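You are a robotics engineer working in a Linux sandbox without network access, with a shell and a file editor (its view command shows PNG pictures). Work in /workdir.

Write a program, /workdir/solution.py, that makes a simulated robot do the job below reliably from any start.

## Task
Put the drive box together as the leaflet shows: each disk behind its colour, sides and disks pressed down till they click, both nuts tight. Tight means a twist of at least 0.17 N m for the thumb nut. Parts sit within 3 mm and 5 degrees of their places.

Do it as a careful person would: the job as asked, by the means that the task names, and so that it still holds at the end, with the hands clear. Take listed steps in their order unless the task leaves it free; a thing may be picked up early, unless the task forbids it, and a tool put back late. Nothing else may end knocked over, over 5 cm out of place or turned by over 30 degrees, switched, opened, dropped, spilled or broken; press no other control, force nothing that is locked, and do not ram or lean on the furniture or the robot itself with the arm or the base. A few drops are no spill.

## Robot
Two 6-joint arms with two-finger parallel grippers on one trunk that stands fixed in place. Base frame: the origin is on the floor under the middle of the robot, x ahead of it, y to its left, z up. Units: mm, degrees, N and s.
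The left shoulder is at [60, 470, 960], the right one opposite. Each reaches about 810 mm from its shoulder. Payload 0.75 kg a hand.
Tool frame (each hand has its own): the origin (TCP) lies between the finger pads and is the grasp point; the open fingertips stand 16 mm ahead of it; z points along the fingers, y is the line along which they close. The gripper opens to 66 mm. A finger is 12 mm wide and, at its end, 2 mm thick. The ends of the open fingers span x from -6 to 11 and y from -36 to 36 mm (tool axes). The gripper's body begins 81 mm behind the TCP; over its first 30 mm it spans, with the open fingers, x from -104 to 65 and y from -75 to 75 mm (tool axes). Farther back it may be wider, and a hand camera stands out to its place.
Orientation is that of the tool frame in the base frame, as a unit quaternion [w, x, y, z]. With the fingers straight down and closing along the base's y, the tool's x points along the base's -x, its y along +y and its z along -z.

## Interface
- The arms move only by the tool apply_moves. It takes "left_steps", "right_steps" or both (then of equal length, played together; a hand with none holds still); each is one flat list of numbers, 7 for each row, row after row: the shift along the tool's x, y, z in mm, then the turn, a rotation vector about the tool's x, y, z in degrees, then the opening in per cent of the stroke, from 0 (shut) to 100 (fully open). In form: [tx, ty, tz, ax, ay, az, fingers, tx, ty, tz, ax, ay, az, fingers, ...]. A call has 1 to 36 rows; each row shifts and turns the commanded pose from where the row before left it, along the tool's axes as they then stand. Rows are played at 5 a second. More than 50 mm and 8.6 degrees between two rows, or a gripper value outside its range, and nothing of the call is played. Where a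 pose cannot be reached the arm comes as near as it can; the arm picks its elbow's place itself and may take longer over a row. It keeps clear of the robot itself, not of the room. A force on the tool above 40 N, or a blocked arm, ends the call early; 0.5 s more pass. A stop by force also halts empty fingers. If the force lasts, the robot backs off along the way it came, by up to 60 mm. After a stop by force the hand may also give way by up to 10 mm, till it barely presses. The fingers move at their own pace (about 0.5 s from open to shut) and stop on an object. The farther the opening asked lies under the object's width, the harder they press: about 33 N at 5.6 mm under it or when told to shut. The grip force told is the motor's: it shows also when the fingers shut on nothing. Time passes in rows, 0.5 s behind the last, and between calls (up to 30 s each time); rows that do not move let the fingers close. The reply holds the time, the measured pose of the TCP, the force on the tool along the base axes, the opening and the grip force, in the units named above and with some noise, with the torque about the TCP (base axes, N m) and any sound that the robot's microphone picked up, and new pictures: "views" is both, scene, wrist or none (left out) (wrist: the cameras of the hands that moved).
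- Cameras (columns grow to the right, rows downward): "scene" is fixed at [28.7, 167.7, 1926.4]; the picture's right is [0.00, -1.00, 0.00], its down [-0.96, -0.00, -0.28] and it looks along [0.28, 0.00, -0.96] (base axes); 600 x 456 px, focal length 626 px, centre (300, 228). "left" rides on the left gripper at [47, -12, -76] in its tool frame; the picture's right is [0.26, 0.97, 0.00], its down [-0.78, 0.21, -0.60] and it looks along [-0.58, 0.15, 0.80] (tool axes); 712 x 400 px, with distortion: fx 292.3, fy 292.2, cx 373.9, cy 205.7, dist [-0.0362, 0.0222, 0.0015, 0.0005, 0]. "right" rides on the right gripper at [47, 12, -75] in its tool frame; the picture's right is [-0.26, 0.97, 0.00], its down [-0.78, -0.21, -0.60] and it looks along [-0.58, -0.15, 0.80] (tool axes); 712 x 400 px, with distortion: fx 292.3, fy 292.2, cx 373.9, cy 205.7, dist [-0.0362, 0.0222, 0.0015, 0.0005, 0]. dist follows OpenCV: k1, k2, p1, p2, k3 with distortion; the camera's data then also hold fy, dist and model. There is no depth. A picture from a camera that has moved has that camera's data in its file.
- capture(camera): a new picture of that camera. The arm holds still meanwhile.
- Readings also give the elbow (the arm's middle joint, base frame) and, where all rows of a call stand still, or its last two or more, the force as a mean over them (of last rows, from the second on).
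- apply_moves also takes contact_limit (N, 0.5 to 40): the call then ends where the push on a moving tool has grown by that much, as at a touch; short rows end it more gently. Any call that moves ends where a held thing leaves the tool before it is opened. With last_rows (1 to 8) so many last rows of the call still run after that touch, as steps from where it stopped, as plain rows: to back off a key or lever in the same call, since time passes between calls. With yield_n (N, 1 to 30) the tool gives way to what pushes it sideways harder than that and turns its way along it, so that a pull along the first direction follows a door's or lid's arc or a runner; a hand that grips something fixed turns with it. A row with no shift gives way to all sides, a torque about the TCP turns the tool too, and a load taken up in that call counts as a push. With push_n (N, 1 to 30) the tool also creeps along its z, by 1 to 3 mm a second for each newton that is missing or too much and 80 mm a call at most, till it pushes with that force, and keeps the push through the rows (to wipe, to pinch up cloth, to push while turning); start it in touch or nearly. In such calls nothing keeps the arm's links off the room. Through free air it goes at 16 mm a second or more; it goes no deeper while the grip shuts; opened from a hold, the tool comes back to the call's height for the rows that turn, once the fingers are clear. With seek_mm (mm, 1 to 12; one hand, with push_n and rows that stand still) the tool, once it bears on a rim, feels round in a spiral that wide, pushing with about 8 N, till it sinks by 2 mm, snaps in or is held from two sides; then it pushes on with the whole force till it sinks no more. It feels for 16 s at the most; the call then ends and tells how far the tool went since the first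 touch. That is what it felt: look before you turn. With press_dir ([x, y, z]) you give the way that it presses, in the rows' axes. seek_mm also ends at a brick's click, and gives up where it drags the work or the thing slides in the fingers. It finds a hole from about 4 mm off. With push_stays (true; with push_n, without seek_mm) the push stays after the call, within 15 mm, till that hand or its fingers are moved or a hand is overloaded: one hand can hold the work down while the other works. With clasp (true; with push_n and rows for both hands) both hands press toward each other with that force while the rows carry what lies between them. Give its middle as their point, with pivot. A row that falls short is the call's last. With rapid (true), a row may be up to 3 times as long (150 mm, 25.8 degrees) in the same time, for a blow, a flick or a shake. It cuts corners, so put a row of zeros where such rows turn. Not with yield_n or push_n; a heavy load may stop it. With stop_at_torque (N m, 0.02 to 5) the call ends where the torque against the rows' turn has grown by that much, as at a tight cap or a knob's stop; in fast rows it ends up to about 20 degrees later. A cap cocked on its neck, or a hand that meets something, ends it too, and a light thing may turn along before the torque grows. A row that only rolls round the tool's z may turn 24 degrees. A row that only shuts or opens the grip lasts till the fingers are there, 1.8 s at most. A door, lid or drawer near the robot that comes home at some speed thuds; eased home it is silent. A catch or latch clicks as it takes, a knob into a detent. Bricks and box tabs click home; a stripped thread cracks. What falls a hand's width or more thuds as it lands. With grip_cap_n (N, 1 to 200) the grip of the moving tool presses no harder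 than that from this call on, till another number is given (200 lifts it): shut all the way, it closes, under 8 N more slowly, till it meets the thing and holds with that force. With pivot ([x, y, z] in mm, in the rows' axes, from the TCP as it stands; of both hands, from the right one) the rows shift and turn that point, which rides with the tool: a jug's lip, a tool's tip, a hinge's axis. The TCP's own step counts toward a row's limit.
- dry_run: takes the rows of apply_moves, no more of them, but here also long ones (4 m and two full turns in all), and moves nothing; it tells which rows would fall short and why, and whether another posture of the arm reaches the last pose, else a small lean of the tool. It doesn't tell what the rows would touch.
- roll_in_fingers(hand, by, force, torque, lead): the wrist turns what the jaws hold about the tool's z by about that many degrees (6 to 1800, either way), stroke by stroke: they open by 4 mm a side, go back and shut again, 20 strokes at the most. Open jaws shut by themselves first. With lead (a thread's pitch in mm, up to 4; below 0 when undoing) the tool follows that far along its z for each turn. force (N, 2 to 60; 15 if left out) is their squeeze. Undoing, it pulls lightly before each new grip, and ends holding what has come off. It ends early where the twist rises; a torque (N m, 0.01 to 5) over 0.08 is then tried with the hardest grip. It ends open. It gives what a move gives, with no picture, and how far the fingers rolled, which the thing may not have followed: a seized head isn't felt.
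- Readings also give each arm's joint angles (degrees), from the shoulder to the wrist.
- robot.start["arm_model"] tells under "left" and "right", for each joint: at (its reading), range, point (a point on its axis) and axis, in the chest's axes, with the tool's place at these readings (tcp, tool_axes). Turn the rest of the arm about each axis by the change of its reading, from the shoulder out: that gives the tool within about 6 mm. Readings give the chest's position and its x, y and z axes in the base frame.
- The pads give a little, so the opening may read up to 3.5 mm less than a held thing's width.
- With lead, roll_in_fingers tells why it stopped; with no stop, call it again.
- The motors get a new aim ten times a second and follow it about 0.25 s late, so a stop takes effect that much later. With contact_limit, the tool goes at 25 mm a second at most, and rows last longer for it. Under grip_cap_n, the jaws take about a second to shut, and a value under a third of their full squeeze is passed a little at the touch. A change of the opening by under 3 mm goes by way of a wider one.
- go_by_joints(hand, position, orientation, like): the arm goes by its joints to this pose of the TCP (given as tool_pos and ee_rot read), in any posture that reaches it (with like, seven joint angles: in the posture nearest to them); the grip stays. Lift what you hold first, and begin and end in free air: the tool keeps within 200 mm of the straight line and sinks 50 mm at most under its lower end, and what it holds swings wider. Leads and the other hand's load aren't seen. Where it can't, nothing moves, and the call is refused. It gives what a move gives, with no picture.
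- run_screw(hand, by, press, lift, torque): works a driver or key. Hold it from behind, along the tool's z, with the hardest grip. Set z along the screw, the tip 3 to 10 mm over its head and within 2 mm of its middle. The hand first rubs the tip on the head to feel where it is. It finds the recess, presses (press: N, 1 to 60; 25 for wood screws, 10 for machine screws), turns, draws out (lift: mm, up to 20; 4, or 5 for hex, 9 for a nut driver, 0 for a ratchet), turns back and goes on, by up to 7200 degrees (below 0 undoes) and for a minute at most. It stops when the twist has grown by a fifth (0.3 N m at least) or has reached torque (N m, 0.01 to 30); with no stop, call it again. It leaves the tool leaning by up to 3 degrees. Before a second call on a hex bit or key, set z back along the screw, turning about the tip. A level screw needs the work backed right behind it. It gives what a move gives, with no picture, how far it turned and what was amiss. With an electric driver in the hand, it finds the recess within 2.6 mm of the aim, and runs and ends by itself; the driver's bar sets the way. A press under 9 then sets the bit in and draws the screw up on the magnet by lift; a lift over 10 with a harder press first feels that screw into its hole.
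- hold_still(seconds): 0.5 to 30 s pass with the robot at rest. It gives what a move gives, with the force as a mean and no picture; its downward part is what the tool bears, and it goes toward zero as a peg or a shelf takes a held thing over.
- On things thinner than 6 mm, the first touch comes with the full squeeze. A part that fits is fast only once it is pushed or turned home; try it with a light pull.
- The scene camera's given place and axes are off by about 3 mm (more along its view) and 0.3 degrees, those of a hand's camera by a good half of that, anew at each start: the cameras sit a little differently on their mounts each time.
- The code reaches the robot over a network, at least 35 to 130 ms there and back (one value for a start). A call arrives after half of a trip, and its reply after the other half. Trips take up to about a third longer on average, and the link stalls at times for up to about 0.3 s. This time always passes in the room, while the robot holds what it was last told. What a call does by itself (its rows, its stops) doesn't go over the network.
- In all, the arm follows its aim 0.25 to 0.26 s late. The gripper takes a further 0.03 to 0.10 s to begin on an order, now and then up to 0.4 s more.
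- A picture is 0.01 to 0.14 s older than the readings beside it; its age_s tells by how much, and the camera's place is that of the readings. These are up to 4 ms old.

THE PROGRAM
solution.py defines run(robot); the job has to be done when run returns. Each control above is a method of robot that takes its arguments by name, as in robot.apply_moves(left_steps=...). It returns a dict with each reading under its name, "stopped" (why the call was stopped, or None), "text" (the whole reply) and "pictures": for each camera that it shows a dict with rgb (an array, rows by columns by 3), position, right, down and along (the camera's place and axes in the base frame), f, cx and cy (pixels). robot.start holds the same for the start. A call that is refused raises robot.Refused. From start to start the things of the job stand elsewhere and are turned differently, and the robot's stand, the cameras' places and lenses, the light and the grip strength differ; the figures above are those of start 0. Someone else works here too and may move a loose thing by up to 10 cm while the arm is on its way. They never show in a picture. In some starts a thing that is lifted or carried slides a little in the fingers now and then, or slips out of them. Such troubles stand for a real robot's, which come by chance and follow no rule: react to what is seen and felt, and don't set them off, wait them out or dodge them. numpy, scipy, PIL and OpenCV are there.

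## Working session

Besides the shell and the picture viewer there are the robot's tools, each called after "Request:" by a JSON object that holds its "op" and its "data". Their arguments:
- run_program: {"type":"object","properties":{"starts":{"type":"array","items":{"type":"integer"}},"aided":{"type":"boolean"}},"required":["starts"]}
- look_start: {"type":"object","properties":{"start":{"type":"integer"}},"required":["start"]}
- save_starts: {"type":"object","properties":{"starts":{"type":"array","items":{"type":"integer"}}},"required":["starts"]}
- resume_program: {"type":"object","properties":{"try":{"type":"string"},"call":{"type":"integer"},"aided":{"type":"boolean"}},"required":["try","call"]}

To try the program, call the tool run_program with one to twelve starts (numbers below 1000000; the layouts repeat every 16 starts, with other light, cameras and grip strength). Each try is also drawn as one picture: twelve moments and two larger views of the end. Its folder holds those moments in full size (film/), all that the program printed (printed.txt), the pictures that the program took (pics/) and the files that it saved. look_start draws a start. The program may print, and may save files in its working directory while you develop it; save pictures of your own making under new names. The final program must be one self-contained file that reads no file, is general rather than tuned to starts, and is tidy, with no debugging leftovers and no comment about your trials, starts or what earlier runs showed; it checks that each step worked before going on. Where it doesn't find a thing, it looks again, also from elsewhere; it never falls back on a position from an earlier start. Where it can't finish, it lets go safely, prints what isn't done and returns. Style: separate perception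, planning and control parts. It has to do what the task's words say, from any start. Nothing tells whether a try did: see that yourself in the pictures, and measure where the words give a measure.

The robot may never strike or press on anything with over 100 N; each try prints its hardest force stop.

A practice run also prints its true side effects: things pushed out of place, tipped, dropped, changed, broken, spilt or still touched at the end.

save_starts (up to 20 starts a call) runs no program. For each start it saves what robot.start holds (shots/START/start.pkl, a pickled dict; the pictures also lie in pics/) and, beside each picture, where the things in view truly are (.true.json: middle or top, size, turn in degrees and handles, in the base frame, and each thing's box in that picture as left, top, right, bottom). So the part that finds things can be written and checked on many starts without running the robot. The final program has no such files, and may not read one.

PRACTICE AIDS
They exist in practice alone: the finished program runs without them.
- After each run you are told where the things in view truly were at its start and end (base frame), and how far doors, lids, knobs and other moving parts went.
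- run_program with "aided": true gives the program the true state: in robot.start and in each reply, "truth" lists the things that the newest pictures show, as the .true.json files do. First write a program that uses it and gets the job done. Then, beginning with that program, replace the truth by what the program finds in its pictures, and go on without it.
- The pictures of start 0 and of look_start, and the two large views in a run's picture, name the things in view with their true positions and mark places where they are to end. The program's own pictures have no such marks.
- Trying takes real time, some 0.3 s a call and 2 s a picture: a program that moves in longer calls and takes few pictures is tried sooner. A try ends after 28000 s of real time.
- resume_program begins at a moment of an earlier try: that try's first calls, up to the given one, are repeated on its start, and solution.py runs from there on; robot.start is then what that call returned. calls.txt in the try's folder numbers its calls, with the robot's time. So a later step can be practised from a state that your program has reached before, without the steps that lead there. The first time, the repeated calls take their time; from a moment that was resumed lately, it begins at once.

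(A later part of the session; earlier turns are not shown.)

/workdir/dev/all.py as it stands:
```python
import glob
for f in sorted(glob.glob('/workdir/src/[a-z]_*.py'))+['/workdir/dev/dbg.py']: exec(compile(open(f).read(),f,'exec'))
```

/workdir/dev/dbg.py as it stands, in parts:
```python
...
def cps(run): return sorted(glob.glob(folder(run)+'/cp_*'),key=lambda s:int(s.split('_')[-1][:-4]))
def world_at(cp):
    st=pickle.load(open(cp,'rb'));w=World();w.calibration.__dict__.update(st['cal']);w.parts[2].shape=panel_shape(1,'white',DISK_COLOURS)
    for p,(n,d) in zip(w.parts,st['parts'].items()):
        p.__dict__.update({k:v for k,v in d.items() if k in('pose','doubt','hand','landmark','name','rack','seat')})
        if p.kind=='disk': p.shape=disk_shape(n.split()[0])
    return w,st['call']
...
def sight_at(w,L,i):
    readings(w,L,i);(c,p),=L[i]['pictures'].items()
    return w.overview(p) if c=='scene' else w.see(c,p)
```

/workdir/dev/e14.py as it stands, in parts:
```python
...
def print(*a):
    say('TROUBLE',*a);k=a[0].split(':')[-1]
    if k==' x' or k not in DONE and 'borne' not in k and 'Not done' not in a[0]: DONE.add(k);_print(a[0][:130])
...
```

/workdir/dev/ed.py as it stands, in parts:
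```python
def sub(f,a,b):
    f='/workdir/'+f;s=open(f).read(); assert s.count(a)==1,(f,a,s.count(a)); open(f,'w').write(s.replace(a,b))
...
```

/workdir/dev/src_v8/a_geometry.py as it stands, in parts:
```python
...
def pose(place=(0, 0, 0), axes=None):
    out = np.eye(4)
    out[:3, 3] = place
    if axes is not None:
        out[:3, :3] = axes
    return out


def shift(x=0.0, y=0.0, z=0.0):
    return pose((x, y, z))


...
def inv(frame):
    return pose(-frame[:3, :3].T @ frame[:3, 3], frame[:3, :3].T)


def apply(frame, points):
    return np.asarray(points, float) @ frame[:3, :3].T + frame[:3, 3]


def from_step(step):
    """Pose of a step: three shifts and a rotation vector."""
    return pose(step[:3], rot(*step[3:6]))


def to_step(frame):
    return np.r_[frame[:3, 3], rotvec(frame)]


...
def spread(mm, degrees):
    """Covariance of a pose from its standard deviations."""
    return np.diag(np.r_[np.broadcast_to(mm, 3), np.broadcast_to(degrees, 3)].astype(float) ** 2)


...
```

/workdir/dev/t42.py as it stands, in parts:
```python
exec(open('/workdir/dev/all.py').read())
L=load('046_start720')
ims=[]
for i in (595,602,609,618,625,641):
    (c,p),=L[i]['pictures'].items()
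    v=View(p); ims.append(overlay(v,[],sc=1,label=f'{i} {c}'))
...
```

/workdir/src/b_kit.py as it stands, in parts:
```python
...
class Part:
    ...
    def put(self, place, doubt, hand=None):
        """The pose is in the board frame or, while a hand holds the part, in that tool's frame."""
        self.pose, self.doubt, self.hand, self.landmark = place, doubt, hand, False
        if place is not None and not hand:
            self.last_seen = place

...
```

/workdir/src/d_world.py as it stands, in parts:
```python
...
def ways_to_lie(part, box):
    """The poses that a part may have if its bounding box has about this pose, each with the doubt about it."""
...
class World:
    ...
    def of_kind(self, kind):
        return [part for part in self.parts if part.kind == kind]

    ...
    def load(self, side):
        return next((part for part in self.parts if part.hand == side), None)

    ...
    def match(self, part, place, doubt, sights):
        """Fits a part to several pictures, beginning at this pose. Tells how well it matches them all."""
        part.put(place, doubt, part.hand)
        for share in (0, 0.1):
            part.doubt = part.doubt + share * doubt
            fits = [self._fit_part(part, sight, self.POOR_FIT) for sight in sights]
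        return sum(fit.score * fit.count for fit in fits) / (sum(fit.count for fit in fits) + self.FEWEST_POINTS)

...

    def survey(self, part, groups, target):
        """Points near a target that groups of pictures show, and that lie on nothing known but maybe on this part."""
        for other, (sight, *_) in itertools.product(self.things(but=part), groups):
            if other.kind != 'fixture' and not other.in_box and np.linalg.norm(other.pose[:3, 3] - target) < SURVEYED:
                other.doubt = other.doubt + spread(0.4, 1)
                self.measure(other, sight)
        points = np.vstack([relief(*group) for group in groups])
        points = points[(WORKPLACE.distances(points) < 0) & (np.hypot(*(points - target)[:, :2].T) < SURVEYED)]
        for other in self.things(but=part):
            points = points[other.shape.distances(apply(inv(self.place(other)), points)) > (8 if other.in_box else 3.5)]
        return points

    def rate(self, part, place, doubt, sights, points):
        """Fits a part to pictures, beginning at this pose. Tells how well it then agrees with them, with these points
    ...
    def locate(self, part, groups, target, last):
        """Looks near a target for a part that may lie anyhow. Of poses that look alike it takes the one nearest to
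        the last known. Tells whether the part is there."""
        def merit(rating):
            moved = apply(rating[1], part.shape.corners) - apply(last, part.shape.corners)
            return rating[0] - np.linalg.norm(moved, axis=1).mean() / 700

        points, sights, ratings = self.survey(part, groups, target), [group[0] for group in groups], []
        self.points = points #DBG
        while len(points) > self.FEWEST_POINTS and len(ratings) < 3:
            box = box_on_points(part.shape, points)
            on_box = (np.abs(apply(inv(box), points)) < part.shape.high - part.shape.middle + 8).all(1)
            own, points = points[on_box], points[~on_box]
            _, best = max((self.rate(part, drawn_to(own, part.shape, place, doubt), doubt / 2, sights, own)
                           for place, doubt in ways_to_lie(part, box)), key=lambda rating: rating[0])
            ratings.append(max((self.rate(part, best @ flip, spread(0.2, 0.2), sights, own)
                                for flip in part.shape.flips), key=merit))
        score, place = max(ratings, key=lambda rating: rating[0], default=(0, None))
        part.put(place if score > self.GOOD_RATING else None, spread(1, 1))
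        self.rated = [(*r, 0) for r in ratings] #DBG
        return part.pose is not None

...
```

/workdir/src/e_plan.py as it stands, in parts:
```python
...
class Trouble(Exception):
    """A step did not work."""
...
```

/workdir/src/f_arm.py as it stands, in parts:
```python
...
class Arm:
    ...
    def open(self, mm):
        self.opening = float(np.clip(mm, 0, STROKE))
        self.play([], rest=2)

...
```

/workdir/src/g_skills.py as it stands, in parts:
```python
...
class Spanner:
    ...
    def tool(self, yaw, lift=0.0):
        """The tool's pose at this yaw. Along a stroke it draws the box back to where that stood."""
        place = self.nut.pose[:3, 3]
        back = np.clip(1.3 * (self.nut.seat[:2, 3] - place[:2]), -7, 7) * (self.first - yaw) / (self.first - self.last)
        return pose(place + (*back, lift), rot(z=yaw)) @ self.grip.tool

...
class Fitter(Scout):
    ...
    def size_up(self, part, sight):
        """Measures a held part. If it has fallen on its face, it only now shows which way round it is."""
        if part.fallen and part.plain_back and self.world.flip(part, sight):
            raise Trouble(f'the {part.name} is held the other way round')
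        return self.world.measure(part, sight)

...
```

View /workdir/pics/a.png

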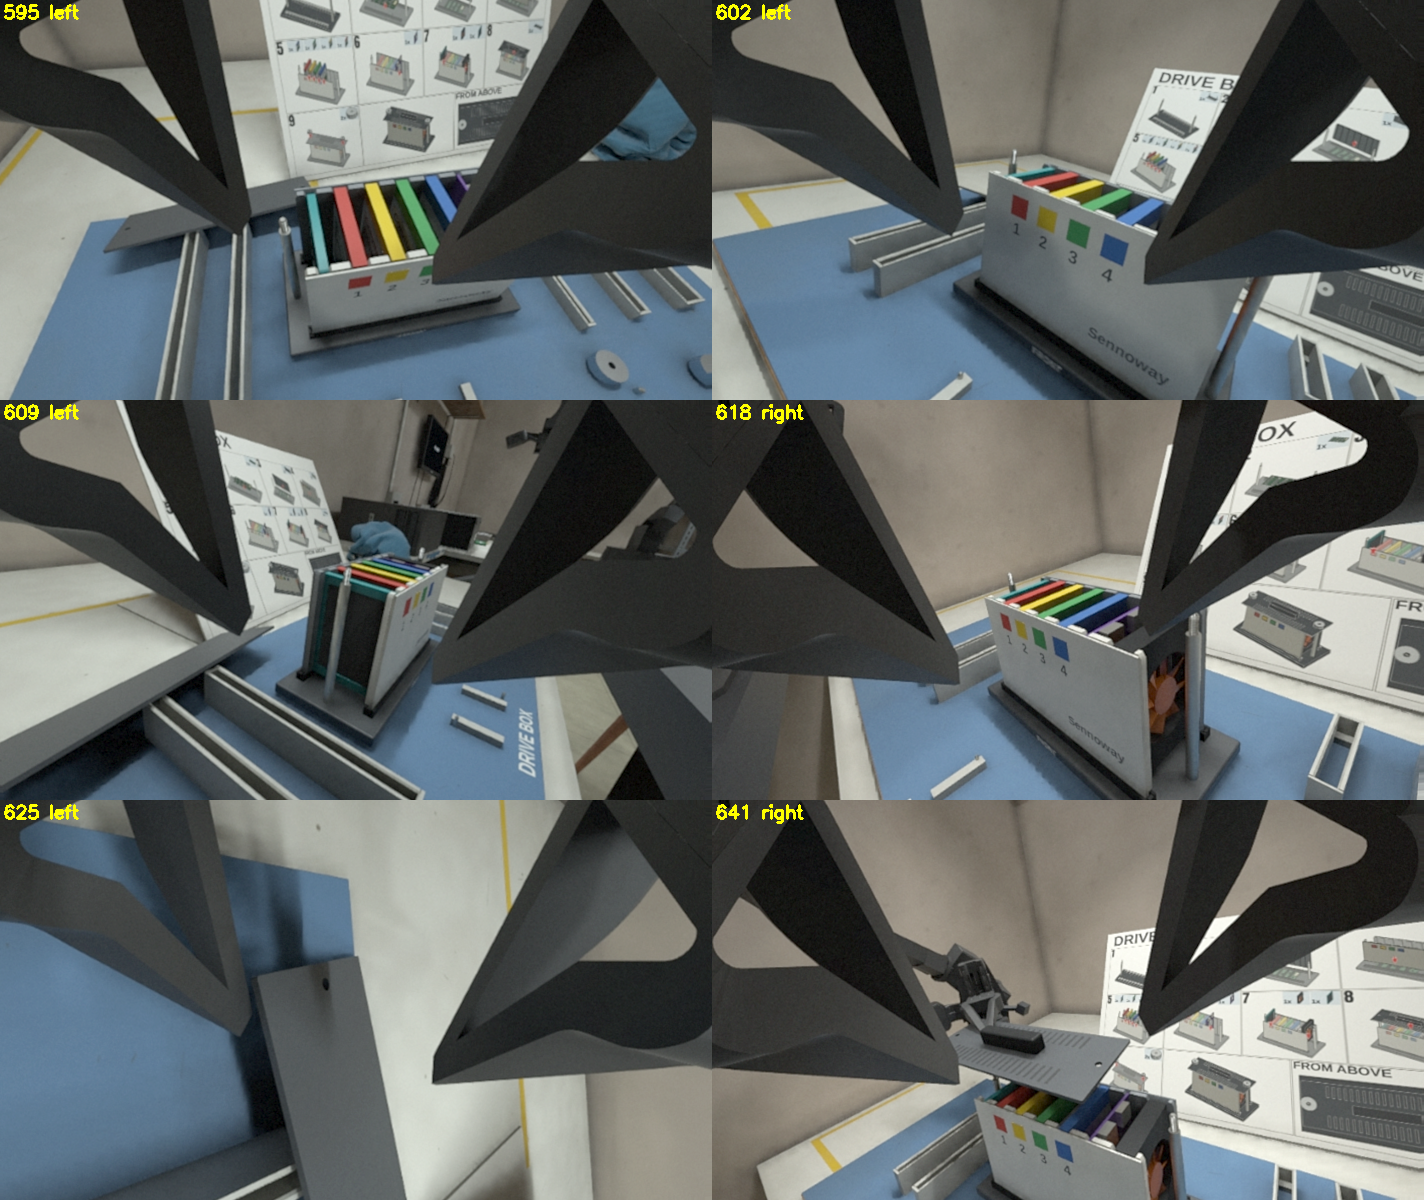

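```bash
cd /workdir; cat > dev/t43.py <<'E'
exec(open('/workdir/dev/all.py').read())
run='046_start720'
L=load(run)
w,c=world_at(cps(run)[-1]);print(c)
lid=w.of_kind('lid')[0];lid.put(None,lid.doubt);lid.fallen=True
for i in range(c,595):
    if L[i].get('pictures') and L[i]['call']=='capture': sight_at(w,L,i)
groups=[[sight_at(w,L,i) for i in g] for g in ((595,597,599),(602,604,606),(609,611,613),(618,620,622))]
last=lid.seat@from_step([19.3,64.2,45.8,.4,.5,18.9])
under=apply(last,lid.shape.middle)*(1,1,0)
t=time.time()
print(w.locate(lid,groups,under,last),time.time()-t)
for r in w.rated: print(round(r[0],2),to_step(inv(lid.seat)@r[1]))
best=lid.pose;sights=[g[0] for g in groups]
for d in range(-80,81,10):
    t=time.time();s=w.match(lid,best@shift(y=d),spread((1,5,1),1),sights)
    print(d,round(s,2),to_step(inv(best)@lid.pose),round(time.time()-t,1))
s=sight_at(w,L,625)
print('625')
for d in range(-80,81,10):
    t=time.time();sc=w.match(lid,best@shift(y=d),spread((1,5,1),1),[s])
    print(d,round(sc,2),to_step(inv(best)@lid.pose),round(time.time()-t,1))
s=sight_at(w,L,641)
held=inv(w.tool('left'))@lid.seat@from_step([0.4,0.5,43.7,1,-7.7,-0.2])
print('641')
for d in range(-80,81,10):
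    lid.hand='left'
    t=time.time();sc=w.match(lid,held@shift(y=d),spread((2,5,2),2),[s])
    print(d,round(sc,2),to_step(inv(held)@lid.pose),round(time.time()-t,1))
E
python3 dev/t43.py
```

```text
573
True 30.996594429016113
0.49 [ -26.18  183.67  -61.37  123.33 -116.54  -12.46]
0.64 [ 128.5   122.99 -102.67   10.83 -157.22    3.08]
-0.23 [ -63.49   31.05 -118.02    0.4  -169.64   -2.39]
-80 0.39 [ -0.34 -72.36   2.04  -0.92  -0.33   1.67] 0.2
-70 0.41 [ -0.37 -62.75   1.73  -0.9   -0.25   1.4 ] 0.2
-60 0.4 [ -0.6  -55.04   1.62  -1.01  -0.21   0.83] 0.2
-50 0.4 [ -0.5  -46.42   1.11  -0.72  -0.11   0.65] 0.2
-40 0.39 [ -0.35 -41.     0.45  -0.32  -0.08   0.13] 0.2
-30 0.43 [  0.06 -21.44  -0.02  -0.1    0.05  -0.22] 0.2
-20 0.38 [  0.6  -16.57  -0.39   0.22   0.04   0.24] 0.2
-10 0.45 [ 0.09 -9.65 -0.07  0.16 -0.06  0.27] 0.2
0 0.46 [ 0.59  7.54 -0.26  0.25 -0.04  0.58] 0.2
10 0.44 [ 0.16 16.68 -0.12 -0.04  0.05 -0.31] 0.2
20 0.45 [-0.04 24.52 -0.08  0.29 -0.06  0.56] 0.2
30 0.48 [-0.18 35.56 -0.01  0.03 -0.03 -0.17] 0.2
40 0.54 [-0.44 44.83  0.14  0.01 -0.09 -0.08] 0.1
50 0.7 [-0.76 57.05 -1.4   0.15  2.02  0.13] 0.1
60 0.72 [-0.98 57.29 -1.33  0.15  2.02  0.1 ] 0.2
70 0.71 [-1.08 57.25 -1.31  0.15  2.    0.11] 0.1
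80 0.53 [-0.04 77.02 -0.02  0.2  -0.03  0.22] 0.1
625
-80 0.19 [  0. -80.   0.   0.   0.   0.] 0.1
-70 0.18 [  0.33 -80.65  -0.07  -0.25  -0.04  -0.28] 0.1
-60 0.21 [  0.05 -61.56   0.01  -0.13   0.08  -0.03] 0.1
-50 0.26 [  0.07 -52.31   0.04  -0.08  -0.01   0.03] 0.1
-40 0.26 [  0.07 -43.52  -0.04   0.    -0.08  -0.04] 0.1
-30 0.38 [  0.03 -21.64   0.42   0.71  -0.9    1.02] 0.1
-20 0.38 [ -0.03 -19.17   0.01   0.05  -0.14  -0.08] 0.1
-10 0.4 [  0.05 -11.26   0.1    0.4   -0.47   0.39] 0.1
0 0.4 [-0.17  4.54  0.03  0.1  -0.18 -0.22] 0.1
10 0.45 [-0.12 14.16  0.26  0.55 -0.61  0.48] 0.1
20 0.48 [-0.15 20.93 -0.13 -0.18  0.11 -0.8 ] 0.1
30 0.47 [-0.13 33.78  0.07  0.07 -0.17 -0.4 ] 0.1
40 0.48 [-0.02 39.78 -0.03 -0.07 -0.05 -0.62] 0.1
50 0.62 [-0.03 55.77  0.03 -0.28  0.   -0.93] 0.1
60 0.62 [-0.02 55.76  0.02 -0.28  0.01 -0.94] 0.1
70 0.54 [ 0.01 69.57  0.14 -0.11 -0.13 -0.7 ] 0.1
80 0.58 [ 0.2  81.26  0.09 -0.14 -0.12 -0.72] 0.1
641
-80 0.33 [  1.48 -83.97   3.41  -1.37  -3.39   3.74] 0.1
-70 0.32 [  1.75 -69.34   2.21  -2.54  -3.94   2.66] 0.1
-60 0.32 [  1.68 -57.06   1.04  -1.95  -0.51   1.63] 0.1
-50 0.32 [  1.92 -57.07   0.79  -1.99  -0.4    1.55] 0.1
-40 0.28 [  0. -40.  -0.   0.   0.   0.] 0.1
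-30 0.27 [  2.13 -36.48  -0.81  -3.53  -0.05  -0.29] 0.1
-20 0.28 [  0. -20.  -0.   0.   0.   0.] 0.1
-10 0.3 [  0. -10.  -0.   0.   0.   0.] 0.2
0 0.31 [-1.99 -4.45 -0.96  0.42 -0.46 -0.17] 0.1
10 0.45 [-3.31 16.16  0.34  0.73 -0.07 -0.14] 0.1
20 0.44 [-3.16 16.13  0.25  0.65 -0.15 -0.03] 0.1
30 0.48 [-2.06 31.21 -0.49 -0.3  -0.32 -1.02] 0.1
40 0.77 [-1.7  54.77 -0.44  0.79 -0.57  0.  ] 0.1
50 0.79 [-1.55 55.02 -0.57  0.88 -0.6   0.03] 0.1
60 0.79 [-1.41 55.12 -0.66  0.89 -0.62  0.01] 0.1
70 0.78 [-1.33 55.21 -0.74  0.91 -0.65  0.06] 0.1
80 0.46 [-1.25 78.8  -0.38  1.37 -0.91  0.51] 0.1
```

```bash
cd /workdir; sed -n 95,156p src/a_geometry.py; sed -n '/^class Fit/,$p' src/c_vision.py
```

```text
        self.corners = np.asarray(corners, float)
        self.paint = paint
        hull = ConvexHull(self.corners)
        _, first = np.unique(hull.equations.round(4) + 0.0, axis=0, return_index=True)
        self.planes = hull.equations[first]
        self.edges = []
        on_face = np.abs(self.corners @ self.planes[:, :3].T + self.planes[:, 3]) < 1e-4
        for a, b in itertools.combinations(range(len(self.corners)) if traced else (), 2):
            faces = np.flatnonzero(on_face[a] & on_face[b])
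            if len(faces) >= 2:
                self.edges.append((self.corners[a], self.corners[b], *self.planes[faces[[0, -1]], :3]))


def block(xs, ys, zs, paint, traced=True):
    """A box; a single number stands for a half width about zero."""
    spans = [(-span, span) if np.isscalar(span) else span for span in (xs, ys, zs)]
    return Solid(list(itertools.product(*spans)), paint, traced)


def prism(outline, half_y, paint):
    return Solid([(x, y, z) for y in (-half_y, half_y) for x, z in outline], paint)


def around(middle, half):
    return middle - half, middle + half


def drum(x, y, radius, zs, paint, sides=12, traced=True):
    angles = np.arange(sides) * 2 * np.pi / sides
    return Solid([(x + radius * np.cos(a), y + radius * np.sin(a), z) for z in zs for a in angles], paint, traced)


class Shape:
    """A rigid thing made of solids, with points strewn along its edges."""
    PITCH = 1.5

    def __init__(self, solids):
        self.solids = solids
        self.corners = np.vstack([solid.corners for solid in solids])
        edges = np.array([edge for solid in solids for edge in solid.edges]).reshape(-1, 4, 3)
        runs = edges[:, 1] - edges[:, 0]
        lengths = np.linalg.norm(runs, axis=1)
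        counts = np.ceil(lengths / self.PITCH).astype(int)
        self.edge = edge = np.repeat(np.arange(len(edges)), counts)
        share = (np.arange(len(edge)) - (np.cumsum(counts) - counts)[edge] + 0.5) / counts[edge]
        self.points = edges[edge, 0] + runs[edge] * share[:, None]
        self.tree = KDTree(self.points)
        self.runs = runs[edge] / counts[edge, None]
        self.faces = edges[edge, 2:]
        self.rounded = np.einsum('ij,ij->i', self.faces[:, 0], self.faces[:, 1]) > 0.8
        self.sparse = np.vstack([self.corners, self.points[np.unique(self.points // 6, axis=0, return_index=True)[1]]])
        self.low, self.high = self.corners.min(0), self.corners.max(0)
        self.middle = (self.low + self.high) / 2
        self.flips = [pose(self.middle) @ turn(*180 * axis) @ pose(-self.middle) for axis in np.eye(4, 3, -1)]

    def distances(self, points):
        """How far each of these points is from the shape; below zero inside it."""
        return np.min([(points @ solid.planes[:, :3].T + solid.planes[:, 3]).max(1) for solid in self.solids], axis=0)

    def distance(self, points):
        """How near the nearest of these points comes to the shape, up to 60 mm."""
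        return self.distances(points[((points > self.low - 60) & (points < self.high + 60)).all(1)]).min(initial=60)
class Fit:
    """The pose, in a camera's frame, at which a rigid group of shapes matches the picture best."""
    NOISE = 0.9

    def __init__(self, view, group, frame, covariance, hiders=()):
        """`group` lists (shape, pose in the group); `frame` and `covariance` tell where it is expected."""
        self.view, self.group, self.hiders = view, group, hiders
        self.expected, self.covariance = frame, covariance
        self.frame, self.information = frame, np.zeros((6, 6))
        self.count, self.score = 0, 0.0
        outline = self._outline(frame)
        if len(outline.points) < 12:
            return
        motion = np.einsum('ij,ijk->ik', outline.normals, outline.motion(view, frame))
        doubt = np.sqrt(np.percentile(np.einsum('ij,jk,ik->i', motion, covariance, motion), 80))
        if doubt > 1.5:
            self.frame = self._search(outline, doubt)
            outline = self._outline(self.frame)
        self._refine(outline, 5, (2.0, 1.5, 1.1, 0.9))
        self._refine(self._outline(self.frame), 3, (0.9, 0.7, 0.6, 0.6))

    def _outline(self, frame):
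        return Outline(self.view, [(shape, frame @ place) for shape, place in self.group], self.hiders)

    def _search(self, outline, doubt):
        """Random search from coarse to fine for the step that lays most points on a fitting edge."""
        rng = np.random.default_rng(0)
        root = np.linalg.cholesky(self.covariance + 1e-9 * np.eye(6))
        crowd = rng.normal(size=(2500, 6)) * 1.3
        anchor = np.zeros(6)
        blur = max(doubt / 3, 1.2)
        for stage in itertools.count():
            if stage % 3 == 0:
                frame = self.expected @ from_step(root @ anchor)
                outline = self._outline(frame) if stage else outline
                if len(outline.points) < 12:
                    return self.expected
                some = slice(None, None, 1 + len(outline.points) // 600)
                reach = int(min(3 * doubt + 4, 90))
                _, size, likeness = outline.strengths(self.view, np.arange(-reach, reach + 1.0))
                worth = (likeness * size ** 2 / (size ** 2 + 0.1 ** 2) * outline.weight[:, None])[some]
                worth = (worth / outline.weight[some].sum()).astype(np.float32)
                motion = np.einsum('ij,ijk->ik', outline.normals, outline.motion(self.view, frame))[some] @ root
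            soft = cv2.dilate(worth, np.ones((1, 2 * int(blur / 2) + 1), np.uint8))
            soft = cv2.GaussianBlur(soft, (2 * int(3 * blur) + 1, 1), 0.6 * blur)
            soft[:, [0, -1]] = 0.5 * soft.mean(1, keepdims=True)
            columns = np.clip(np.rint((crowd - anchor) @ motion.T) + reach, 0, 2 * reach).astype(np.int32)
            scores = soft[np.arange(len(soft)), columns].sum(1) - 0.002 * (crowd ** 2).sum(1)
            best = crowd[np.argsort(-scores)[:40]]
            if blur < 0.9:
                return self.expected @ from_step(root @ best[0])
            if stage % 3 == 2:
                anchor = best[0]
            blur *= 0.75
            scatter = np.linalg.cholesky(np.linalg.inv(motion.T @ motion / len(motion) / blur ** 2 * 2 + 4 * np.eye(6)))
            crowd = np.vstack([best, np.repeat(best, 25, axis=0) + rng.normal(size=(1000, 6)) @ scatter.T])

    def _refine(self, outline, reach, widths):
        self.count, self.score = len(outline.points), 0.0
        self.outline = outline #DBG
        if self.count < 12:
            return
        places, worth = outline.matches(self.view, reach)
        motion = np.einsum('ij,ijk->ik', outline.normals, outline.motion(self.view, self.frame))
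        prior = np.linalg.inv(self.covariance)
        home = to_step(inv(self.frame) @ self.expected)
        step = np.zeros(6)
        for width in np.repeat(widths, 3):
            miss = places - (motion @ step)[:, None]
            belief = worth * np.exp(-0.5 * (miss / width) ** 2)
            belief /= belief.sum(1, keepdims=True) + 0.15
            weight = outline.weight / self.NOISE ** 2
            self.information = motion.T @ (motion * (weight * belief.sum(1))[:, None])
            pull = motion.T @ (weight * (belief * places).sum(1))
            step = np.linalg.solve(self.information + prior, pull + prior @ home)
        self.frame = self.frame @ from_step(step)
        self.pull = pull - self.information @ step
        found = ((np.abs(miss) < 1.0) & (worth > 0.2)).any(1)
        self.found = found #DBG
        self.score = float(np.average(found, weights=outline.weight))
```

```bash
cd /workdir; cat dev/lc.py; ls dev; grep -l "\.locate(" t*.py dev/*.py; cat dev/full.py; cat dev/e14.py
```

```text
exec(open('/workdir/dev/all.py').read())
import re
def case(run,i):
    L=load(run);w,_=world_at(f'{folder(run)}/cp_{i}.pkl')
    m=re.search(r'\[%d\] CHECKPOINT LOCATE (.*?) (\[\[.*\]\])'%i,open(folder(run)+'/trace.txt').read())
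    p=[p for p in w.parts if p.name==m[1]][0];G=[[sight_at(w,L,k) for k in g] for g in eval(m[2].replace(' ',','))]
    B=next(np.array((*t['centre'][:2],752)) for t in L[0]['truth'] if t['name']=='drive box base');key=m[1].split()[-1 if 'nut' in m[1] else 0]
    tr=[dict(t,centre=np.array(t['centre'])-B) for l in L[i-25:i+1] for t in l.get('truth',[]) if key in t['name'] and 'job' not in t['name'] and 'shirt' not in t['name'] and t['centre'][2]<880]
    return w,p,G,tr
def crop(s,c,r=62,n=300,sets=()):
    P=apply(s.frame,c);u,v=s.view.pixels(P[None])[0];h=r*292/P[2];sc=n/2/h
    im=overlay(s.view,sets,sc,flip=False);return cv2.getRectSubPix(im,(n,n),(float(u*sc),float(v*sc)))[::-1,::-1]
P.pkl
aim.py
all.py
ba.py
cams005.pkl
dbg.py
e1.py
e10.py
e11.py
e12.py
e13.py
e14.py
e15.py
e16.py
e17.py
e18.py
e19.py
e2.py
e3.py
e4.py
e5.py
e6.py
e7.py
e8.py
e9.py
ed.py
ent.py
exlib.py
fell.pkl
fell2.pkl
final.sh
final_v9.py
full.py
kin.py
l2.sh
lag.pkl
lc.py
loc.py
mask.pkl
mk.sh
mock.py
moved.py
nut.py
nutstat.py
pmodel.py
rec.py
src_v1
src_v2
src_v3
src_v4
src_v5
src_v6
src_v7
src_v8
sum.py
t30.py
t31.py
t32.py
t33.py
t34.py
t35.py
t36.py
t37.py
t38.py
t39.py
t40.py
t41.py
t42.py
t43.py
t44.py
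tr.sh
tune.py
v.py
vf.py
vl.py
t21.py
t28.py
t29.py
dev/final_v9.py
dev/t30.py
dev/t31.py
dev/t43.py

_run=run;_iwr=install_with_retries;_print=print
def print(*a): say('TROUBLE',*a);_print(*a)
def install_with_retries(c,p):
    _iwr(c,p);checkpoint(c,p.name+' in')
def run(robot):
    LOG.append(dict(robot.start))
    try: _run(robot)
    except Exception: traceback.print_exc()
    finally: finish()

_take=Fitter.take;RNG=[None];DONE=set();_print=print
ODDS={'card':.45,'nut':.1,'disk':.45,'panel':.15,'backplane':.1,'lid':.1}
def print(*a):
    say('TROUBLE',*a);k=a[0].split(':')[-1]
    if k==' x' or k not in DONE and 'borne' not in k and 'Not done' not in a[0]: DONE.add(k);_print(a[0][:130])
def take(c,p,side,grip):
    say('TAKE',p.name,side,type(grip).__name__,grip.pitch,round(grip.cost),round(grip.width,1));_take(c,p,side,grip);rng=RNG[0]
    if p.name not in DONE and not DONE.add(p.name) and rng.random()<ODDS[p.kind]:
        a=c.arms[p.hand];more=rng.choice([-5,0,5]) if p.latches else 5 if p.kind=='nut' else rng.choice([0,5,10,25])
        a.swing(raised(a.joints,more)+rng.normal(size=6)*(.25,0,0,1,1,1))
        a.opening=a.width+12;a.swing(raised(a.joints,40),rest=2);raise Trouble('x')
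Fitter.take=take
_shove=Fitter.shove
def shove(c,p): say('SHOVE',p.name);_shove(c,p)
Fitter.shove=shove
_ho=Fitter.hand_over
def ho(c,p): say('HANDOVER',p.name,p.hand);_ho(c,p)
Fitter.hand_over=ho
_loc=World.locate
def loc(w,p,groups,*a):
    checkpoint(FIT[0],f'LOCATE {p.name} {[[s.view.call for s in g] for g in groups]}');World.measure=_meas;n=len(FITS)
    r=_loc(w,p,groups,*a);World.measure=_m;del FITS[n:]
    say('LOCATED',[(round(float(s),2),apply(P,p.shape.middle).round().tolist(),round(tilt(P))) for s,P,_ in sorted(w.rated,key=lambda r:-r[0])[:3]]);return r
World.locate=loc
_run=run;_iwr=install_with_retries;FIT=[None]
def install_with_retries(c,p):
    FIT[0]=c
    try: _iwr(c,p);checkpoint(c,p.name+' in')
    except Trouble as e:
        raise
def run(robot):
    LOG.append(dict(robot.start));RNG[0]=np.random.default_rng(int(abs(robot.start['pictures']['scene']['position'][0])*10))
    try: _run(robot)
    except Exception: traceback.print_exc()
    finally: finish()
```

```bash
cd /workdir; cat dev/t31.py; echo ----; cat t29.py; grep -c "CHECKPOINT LOCATE" runs/*/trace.txt | grep -v ":0" | tr '\n' ' '; df -h . | tail -1
```

```text
exec(open('/workdir/dev/lc.py').read())
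import collections
for run,i in (('036_start573',188),('036_start569',281)):
    w,p,G,tr=case(run,i)
    fn=f'/tmp/pose_{run}.pkl'
    try: P=pickle.load(open(fn,'rb'))
    except Exception:
        c=tr[-1]['centre']*(1,1,0);w.locate(p,G,c,p.rack);P=p.pose;pickle.dump(P,open(fn,'wb'))
    print(run,p.name,[ (t['name'],t['centre'].round()) for t in tr[-2:]])
    if P is None: continue
    p.put(P,spread(1,1));pl=Planner(w)
    print(apply(P,p.shape.solids[0].corners).round().astype(int).tolist(), rotvec(P).round())
    print('others',[(o.name,o.pose[:3,3].round().tolist()) for o in w.things(but=p)])
    for kind,gs in (('top',top_grips(p)),('edge',edge_grips(p)),('odd',None)):
      for side in SIDES:
        why=collections.Counter()
        for g in gs or odd_grips(side,p,range(-45,46,15),(14,9,6)):
            tool=P@g.tool
            if not pl.reaches(side,tool): why['reach0']+=1
            elif not pl.reaches(side,shift(z=g.lift)@tool): why['reachlift']+=1
            elif not pl.reaches(side,tool@STAND_OFF): why['reachoff']+=1
            elif not pl.can_work(side,p,tool,g.width,(0,)): why['clear']+=1
            elif not pl.can_work(side,p,tool,g.width+g.room,(0,)): why['clearwide']+=1
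            elif not pl.can_work(side,p,tool@STAND_OFF,STROKE,(0,)): why['clearoff']+=1
            else: why['ok']+=1
        print(kind,side,dict(why))
    c=apply(P,p.shape.middle)
    ims=[crop(g[0],c,110,330) for g in G[:3]]
    cv2.imwrite(f'/workdir/pics/{run}.png',np.hstack(ims)[...,::-1])
----
exec(open('/workdir/dev/lc.py').read())
ims=[]
for a in sys.argv[1:]:
    r,i=a.split('/');w,p,G,tr=case(glob.glob(f'runs/*_start{r}')[-1].split('/')[-1],int(i));R=[];m=World.match
    def mm(s,part,place,*a): x=m(s,part,place,*a);R.append((x,part.pose));return x
    w.match=lambda *a:mm(w,*a)
    last=shift(z=60)@p.rack;w.locate(p,G,last[:3,3]*(1,1,0),last);T=tr[-1]
    print(a,T['tilt'],' | '.join(f'{s:.2f} {(apply(P,p.shape.middle)-T["centre"]).round().astype(int)} t{tilt(P):.0f}' for s,P in R[:8]))
    P=max(R[:4],key=lambda r:r[0]-abs(tilt(r[1])-T['tilt'])/100)[1]
    ims.append(np.hstack([crop(g[0],T['centre'],100,400,[(apply(g[0].frame,w.points[::3]),True,(0,255,255)),(Outline(g[0].view,[(p.shape,g[0].frame@P)]).points,True)]) for g in G]))
cv2.imwrite('pics/a.png',np.vstack(ims))
runs/026_start500/trace.txt:12 runs/026_start501/trace.txt:15 runs/026_start502/trace.txt:22 runs/026_start503/trace.txt:18 runs/026_start504/trace.txt:11 runs/026_start505/trace.txt:4 runs/026_start507/trace.txt:32 runs/026_start509/trace.txt:16 runs/026_start512/trace.txt:4 runs/026_start513/trace.txt:6 runs/028_start523/trace.txt:6 runs/028_start529/trace.txt:5 runs/028_start533/trace.txt:5 runs/028_start536/trace.txt:3 runs/028_start537/trace.txt:7 runs/028_start539/trace.txt:6 runs/028_start540/trace.txt:6 runs/028_start541/trace.txt:6 runs/028_start550/trace.txt:6 runs/030_start0/trace.txt:1 runs/030_start11/trace.txt:1 runs/030_start2/trace.txt:1 runs/030_start5/trace.txt:1 runs/030_start9/trace.txt:1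 runs/031_start11/trace.txt:4 runs/031_start2/trace.txt:1 runs/031_start9/trace.txt:4 runs/032_start11/trace.txt:1 runs/034_start11/trace.txt:1 runs/035_start11/trace.txt:2 runs/035_start9/trace.txt:3 runs/036_start560/trace.txt:3 runs/036_start561/trace.txt:4 runs/036_start562/trace.txt:2 runs/036_start565/trace.txt:35 runs/036_start568/trace.txt:8 runs/036_start569/trace.txt:7 runs/036_start571/trace.txt:3 runs/036_start573/trace.txt:7 runs/036_start579/trace.txt:3 runs/036_start582/trace.txt:5 runs/037_start600/trace.txt:1 runs/037_start601/trace.txt:4 runs/037_start602/trace.txt:1 runs/037_start603/trace.txt:1 runs/037_start604/trace.txt:4 runs/037_start605/trace.txt:2 runs/037_start609/trace.txt:3 runs/037_start613/trace.txt:1 runs/038_start604/trace.txt:3 runs/039_start604/trace.txt:3 runs/040_start604/trace.txt:3 runs/041_start604/trace.txt:2 runs/042_start616/trace.txt:8 runs/042_start617/trace.txt:2 runs/042_start618/trace.txt:2 runs/042_start619/trace.txt:2 runs/042_start620/trace.txt:2 runs/042_start621/trace.txt:2 runs/042_start622/trace.txt:5 runs/042_start625/trace.txt:2 runs/042_start629/trace.txt:4 runs/042_start630/trace.txt:2 runs/043_start616/trace.txt:2 /dev/vda        252G   21G   61G  26% /
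```

```bash
cd /workdir; cp -r src dev/src_v10; cat > /tmp/e.py <<'E'
exec(open('/workdir/dev/ed.py').read())
f='d_world.py'
sub(f,'''    def survey(self, part, groups, target):''','''    def slide(self, part, sights):
        """Takes a part to lie farther along its length or width if it then matches these pictures much better."""
        place, doubt = part.pose, part.doubt
        rated = [(max(self.match(part, place, doubt, sights) + 0.12, self.GOOD_RATING), place, doubt)]
        for axis, size in zip(np.eye(3), part.shape.high - part.shape.low):
            for mm in 15 * np.arange(-(size // 36), size // 36 + 1):
                score = self.match(part, place @ pose(mm * axis), spread(1.5 + 4 * axis, 1.5), sights)
                rated.append((score, part.pose, part.doubt))
        part.put(*max(rated, key=lambda each: each[0])[1:], part.hand)

    def survey(self, part, groups, target):''')
sub(f,'''                           for place, doubt in ways_to_lie(part, box)), key=lambda rating: rating[0])
            ratings.append(max((self.rate(part, best @ flip, spread(0.2, 0.2), sights, own)
                                for flip in part.shape.flips), key=merit))''','''                           for place, doubt in ways_to_lie(part, box)), key=lambda rating: rating[0])
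            part.put(best, spread(1, 1))
            self.slide(part, sights)
            ratings.append(max((self.rate(part, place, spread(0.2, 0.2), sights, own)
                                for place in [part.pose @ flip for flip in part.shape.flips]), key=merit))''')
f='g_skills.py'
sub(f,'''        """Measures a held part. If it has fallen on its face, it only now shows which way round it is."""
        if part.fallen and part.plain_back and self.world.flip(part, sight):
            raise Trouble(f'the {part.name} is held the other way round')
''','''        """Measures a held part. After a fall it may only now show which way round it is, and where its ends are."""
        if part.fallen and sight.camera != part.hand:
            self.world.slide(part, [sight])
        if part.fallen and part.plain_back and self.world.flip(part, sight):
            raise Trouble(f'the {part.name} is held the other way round')
''')
E
cat dev/ed.py; python3 /tmp/e.py; grep -n "strain" -B3 -A8 src/e_plan.py; grep -n "def first_grip" -A32 src/e_plan.py
```

```text
def sub(f,a,b):
    f='/workdir/'+f;s=open(f).read(); assert s.count(a)==1,(f,a,s.count(a)); open(f,'w').write(s.replace(a,b))
def cut(f,a,z,b):
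    """replace from a up to (not including) z; z=None: to the end"""
    f='/workdir/'+f;s=open(f).read(); assert s.count(a)==1,(f,a,s.count(a)); i=s.index(a); j=s.index(z,i+1) if z else len(s); open(f,'w').write(s[:i]+b+s[j:])
313-    def can_take(self, side, part, grip):
314-        return self.taking(side, part, grip) is not None
315-
316:    def strain(self, side, part, grip):
317-        """A cost for taking a part with a stretched arm, which moves less exactly; infinite if it can't be taken."""
318-        place = self.taking(side, part, grip)
319-        if place is None:
320-            return np.inf
321-        return 2 * max(EASY_ELBOW - self.calibration.joints(side, place @ grip.tool)[2], 0)
322-
323-    def drop(self, side, part, tool, width, leeway=0):
324-        """How far over its seat a hand with this pose on the part has to let go of it; infinite if it can't.
--
370-
371-    def first_grip(self, part):
372-        """The hand and the grip for taking a part up: one that can also put it in, or else hand it over well."""
373:        direct = cheapest_first((cost + self.strain(side, part, grip), (side, grip))
374-                                for side in SIDES for cost, grip in self.placing_grips(side, part))
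375-        if direct and direct[0][0] < HANDOVER_COST:
376-            return direct[0][1]
377-        options = sum(itertools.islice(self.taking_over('left', part), 2), [])
378-        indirect = cheapest_first((cost, ('right', grip)) for grip in edge_grips(part)
379-                                  if self.can_take('right', part, grip) for cost, _ in beside(grip.tool, options)[:1])
380-        return (indirect + direct)[0][1] if indirect + direct else None
381-
371:    def first_grip(self, part):
372-        """The hand and the grip for taking a part up: one that can also put it in, or else hand it over well."""
373-        direct = cheapest_first((cost + self.strain(side, part, grip), (side, grip))
374-                                for side in SIDES for cost, grip in self.placing_grips(side, part))
375-        if direct and direct[0][0] < HANDOVER_COST:
376-            return direct[0][1]
377-        options = sum(itertools.islice(self.taking_over('left', part), 2), [])
378-        indirect = cheapest_first((cost, ('right', grip)) for grip in edge_grips(part)
379-                                  if self.can_take('right', part, grip) for cost, _ in beside(grip.tool, options)[:1])
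380-        return (indirect + direct)[0][1] if indirect + direct else None
381-
382-    def moving_grip(self, part):
383-        """A hand and a grip by which a loose part that stands upright can be moved to a better place, or None."""
384-        for side, grip in itertools.product(SIDES, top_grips(part)):
385-            if not part.latches and not part.slotted and self.can_take(side, part, grip):
386-                return side, grip
387-        return None
388-
389-    def odd_grip(self, part):
390-        """A hand and a grip for taking up a part that has fallen, from as high up and with as few handovers as may be;
391-        or None."""
392-        rated = []
393-        for side in SIDES:
394-            following = next(self.taking_over(OTHER[side], part))[:12]
395-            grips = odd_grips(side, part, (0, -40, 40, -60, 60), range(-45, 46, 15), (14, 9, 6))
396-            for grip in top_grips(part) * (part.kind != 'nut') + grips:
397-                place = self.taking(side, part, grip)
398-                if place is not None:
399-                    tool = place @ grip.tool
400-                    handovers = 1 + (side == 'left') + 2 * (not beside(grip.hold, following))
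401-                    repeats = sum(max(gap(tool, tried)) < 25 for tried in part.odd_tries)
402-                    rated.append((grip.cost - tilt(tool) + 40 * handovers + 200 * repeats, (side, grip)))
403-        return cheapest_first(rated)[0][1] if rated else NoneTraceback (most recent call last):
  File "/tmp/e.py", line 3, in <module>
    sub(f,'''    def survey(self, part, groups, target):''','''    def slide(self, part, sights):
    ~~~^^^^^^^^^^^^^^^^^^^^^^^^^^^^^^^^^^^^^^^^^^^^^^^^^^^^^^^^^^^^^^^^^^^^^^^^^^^^^^^^^^^^^^^^^^
            """Takes a part to lie farther along its length or width if it then matches these pictures much better."""
            ^^^^^^^^^^^^^^^^^^^^^^^^^^^^^^^^^^^^^^^^^^^^^^^^^^^^^^^^^^^^^^^^^^^^^^^^^^^^^^^^^^^^^^^^^^^^^^^^^^^^^^^^^^
    ...<7 lines>...
    
    
        def survey(self, part, groups, target):''')
        ^^^^^^^^^^^^^^^^^^^^^^^^^^^^^^^^^^^^^^^^^^^
  File "<string>", line 2, in sub
FileNotFoundError: [Errno 2] No such file or directory: '/workdir/d_world.py'
```

```bash
cd /workdir; sed -i "s#^f='#f='src/#" /tmp/e.py; python3 /tmp/e.py; grep -n "STOPPED" runs/046_start725/trace.txt | cut -c1-150; grep -n "REACH" runs/046_start711/trace.txt; cat src/f_arm.py
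```

```text
430:[393] STOPPED stopped in row 8 (right hand): the force on the tool passed its limit at 40 N (the readings are from after the stop); the commanded 
436:[397] STOPPED stopped in row 4 (right hand): the force on the tool passed its limit at 40 N (the readings are from after the stop); the commanded 
779:[714] STOPPED stopped in row 5 (left hand): the torque grew by the amount asked; the commanded pose is now the measured one
961:[910] STOPPED stopped in row 3 (left hand): the torque grew by the amount asked; the commanded pose is now the measured one
821:[781] REACH


# =====================================================================================================
# Control, part 1: moving a soft arm exactly
# =====================================================================================================

class Link:
    """Passes calls to the robot and its readings to the world, and counts the latches that are heard to take."""

    def __init__(self, robot, world):
        self.robot, self.world, self.clicks = robot, world, 0
        self.reply = robot.start
        world.take_readings(robot.start)

    def call(self, name, **arguments):
        self.reply = getattr(self.robot, name)(**arguments)
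        self.world.take_readings(self.reply)
        heard = str(self.reply.get('heard'))
        self.clicks += heard.count('snap') - heard.count('pop')
        return self.reply

    def picture(self, camera):
        return self.call('capture', camera=camera)['pictures'][camera]


class Arm:
    """One arm. Its joints come to rest off their aim, by sag and friction; the aims allow for that."""
    SAG = np.array([0, 0.16, 0.14, 0.55, 0.2, 0])
    FRICTION = np.array([0.11, 0.1, 0.22, 0.08, 0.14, 0.08])
    LOAD_FRICTION = np.array([0, 0.095, 0.03, 0.1, 0, 0])
    LEARNING = np.array([0.03, 0.12, 0.09, 0.05, 0.05, 0.03])
    STIFFNESS = np.array([2.0, 4.6, 4.0, 1.0, 1.0, 0.2])
    ROW_MM, ROW_DEGREES, CALL_ROWS = 48.0, 8.4, 36

    def __init__(self, link, side):
        self.link, self.world, self.side = link, link.world, side
        self.sense = np.ones(6, int)
        self.more_sag, self.more_friction = np.zeros(6), np.zeros(6)
        self.opening = STROKE
        self.aim = self.joints - self.lag(self.joints, 0)

    @property
    def joints(self):
        return self.world.joints[self.side]

    @property
    def tool(self):
        return self.world.tool(self.side)

    @property
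    def width(self):
        return self.world.width[self.side]

    def joints_at(self, tool):
        return self.world.calibration.joints(self.side, tool)

    def lag(self, joints, sense):
        """How far the joints rest from their aim after moving up (sense 1), down (-1) or not at all (0)."""
        torques = gravity_torques(joints)
        friction = self.FRICTION + self.LOAD_FRICTION * np.abs(torques) + self.more_friction
        return self.SAG * torques + self.more_sag - sense * friction

    def give(self, joints):
        """How far the aim has to lie beyond the joints for each newton that the fingertips push down with."""
        return -np.degrees(arm_levers(joints, FINGERTIP)[2]) / 1000 / self.STIFFNESS

    def learn(self):
        """Improves the model of the lag; to be called at rest after a move through free air."""
        surprise = (self.joints - self.aim - self.lag(self.joints, self.sense)).clip(-0.6, 0.6) * np.abs(self.sense)
        self.more_sag += self.LEARNING * surprise
        self.more_friction -= self.LEARNING * surprise * self.sense

    def anchor(self):
        """Tells the arm its aim outright. Rows only tell it by how much to move, so that errors add up."""
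        tool = pose(SHOULDER[self.side]) @ arm_chain(self.aim)[2]
        with contextlib.suppress(self.link.robot.Refused):
            self.link.call('go_by_joints', hand=self.side, position=tool[:3, 3].tolist(),
                           orientation=np.roll(Rotation.from_matrix(tool[:3, :3]).as_quat(), 1).tolist(),
                           like=np.insert(self.aim * JOINT_SIGNS[self.side], 2, 0).tolist())

    def _steps(self, start, end):
        step = to_step(inv(arm_chain(start)[2]) @ arm_chain(end)[2])
        if np.linalg.norm(step[:3]) < self.ROW_MM and np.linalg.norm(step[3:]) < self.ROW_DEGREES:
            return [step]
        return self._steps(start, (start + end) / 2) + self._steps((start + end) / 2, end)

    def play(self, aims, rest=0, **options):
        """Sends joint aims as rows, and then so many rows of rest."""
        steps = [step for start, end in zip([self.aim, *aims], aims) for step in self._steps(start, end)]
        rows = [[*step, 100 * self.opening / STROKE] for step in steps + [np.zeros(6)] * rest]
        for first in range(0, len(rows), self.CALL_ROWS):
            options[self.side + '_steps'] = np.ravel(rows[first:first + self.CALL_ROWS]).tolist()
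            reply = self.link.call('apply_moves', **options)
            if reply['stopped'] or 'out of reach' in reply['text']:
                self.aim = self.joints - self.lag(self.joints, 0)
                raise Trouble(f'the {self.side} arm was stopped: {reply["stopped"] or "out of reach"}')
        if len(aims):
            self.aim = aims[-1]

    def follow(self, path, rest=0, slop=0.08, push=0.0, **options):
        """Takes the joints through the readings in `path`, one a row, pushing down with so many newtons.
        Friction is made up for only in the joints that move by more than `slop` degrees."""
        aims, last_seen, self.sense = [], self.joints, np.zeros(6)
        for joints in path:
            moved = np.abs(joints - last_seen) > slop
            self.sense = np.where(moved, np.sign(joints - last_seen), self.sense)
            last_seen = np.where(moved, joints, last_seen)
            aims.append(joints - self.lag(joints, self.sense) + push * self.give(joints))
        self.play(aims, rest, **options)

    def swing(self, goal, rest=0):
        """Goes to these joint readings, evenly in all joints."""
        mm, degrees = gap(arm_chain(self.joints)[2], arm_chain(goal)[2])
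        rows = int(max(mm / 28, degrees / 5.5, np.abs(goal - self.joints).max() / 7)) + 2
        self.follow(self.joints + np.outer(eased(rows), goal - self.joints), rest)

    def glide(self, goal, speed=60.0, rest=2):
        """Takes the tool to a pose along a straight line."""
        start = self.tool
        mm, degrees = gap(start, goal)
        rows = int(5 * max(mm, 3 * degrees) / speed) + 1
        self.follow([self.joints_at(between(start, goal, share)) for share in eased(rows)], rest)

    def miss(self, goal, point):
        """Shift and turn, along the board's axes, that take a point of the tool to where it is at the goal."""
        tool = self.tool
        return np.r_[apply(goal, point) - apply(tool, point), rotvec(goal @ inv(tool))]

    def settle(self, goal, tolerance, point=PAD, tries=2):
        """Nudges the joints till the point is within the tolerance (three in mm, three in degrees) of its goal.
        Loaded joints move by jerks, so after so many tries the tolerance widens with each further one."""
        for widening in [1] * tries + [1.3, 1.7, 2.2, 3, 4]:
            allowed = widening * np.array(tolerance)
            miss = self.miss(goal, point) / allowed
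            if np.abs(miss).max() < 1:
                break
            axes = self.world.calibration.shoulder(self.side)[:3, :3]
            levers = np.kron(np.eye(2), axes) @ arm_levers(self.joints, point) / allowed[:, None]
            for used in ([0, 4], [0, 3, 4, 5], [0, 1, 3, 4, 5], [0, 1, 2, 3, 4, 5]):
                nudge = np.zeros(6)
                nudge[used] = np.linalg.lstsq(levers[:, used], miss, rcond=None)[0]
                if np.abs(miss - levers @ nudge).max() < 0.7:
                    break
            self.sense = np.sign(nudge) * (np.abs(levers * nudge).max(0) > 0.4)
            self.play([self.joints + nudge - self.lag(self.joints, self.sense)], rest=2)
            self.learn()

    def push(self, tool, newtons):
        """Presses straight down on something that the tool touches at this pose; below zero, it pulls straight up."""
        joints = self.joints_at(tool)
        self.sense = np.array([0, -1 if newtons < 0 else 1, 0, 0, 0, 0])
        aim = joints - self.lag(joints, self.sense) + newtons * self.give(joints)
        self.play([self.aim + share * (aim - self.aim) for share in (0.4, 0.7, 1)], rest=2)

    def open(self, mm):
        self.opening = float(np.clip(mm, 0, STROKE))
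        self.play([], rest=2)

    def shut_on(self, part, grip):
        """Shuts the fingers, and checks by their opening that they have the part."""
        self.open(0)
        if not grip.holds(self.width):
            self.open(grip.width + WIDE_GAP)
            raise Trouble(f'the fingers missed the {part.name}')

    def twist(self):
        """The torque (N m) about the vertical that the last joint bears against a clockwise turn."""
        axis = arm_chain(self.joints)[2][:3, 2]
        return float(np.dot(self.link.reply[self.side + '_moment'], axis) / axis[2])


def eased(rows):
    """Shares of a way, one a row, that begin and end gently."""
    speeds = np.minimum(np.minimum(np.arange(1, rows + 1), np.arange(rows, 0, -1)), 3.0)
    return np.cumsum(speeds) / speeds.sum()
```

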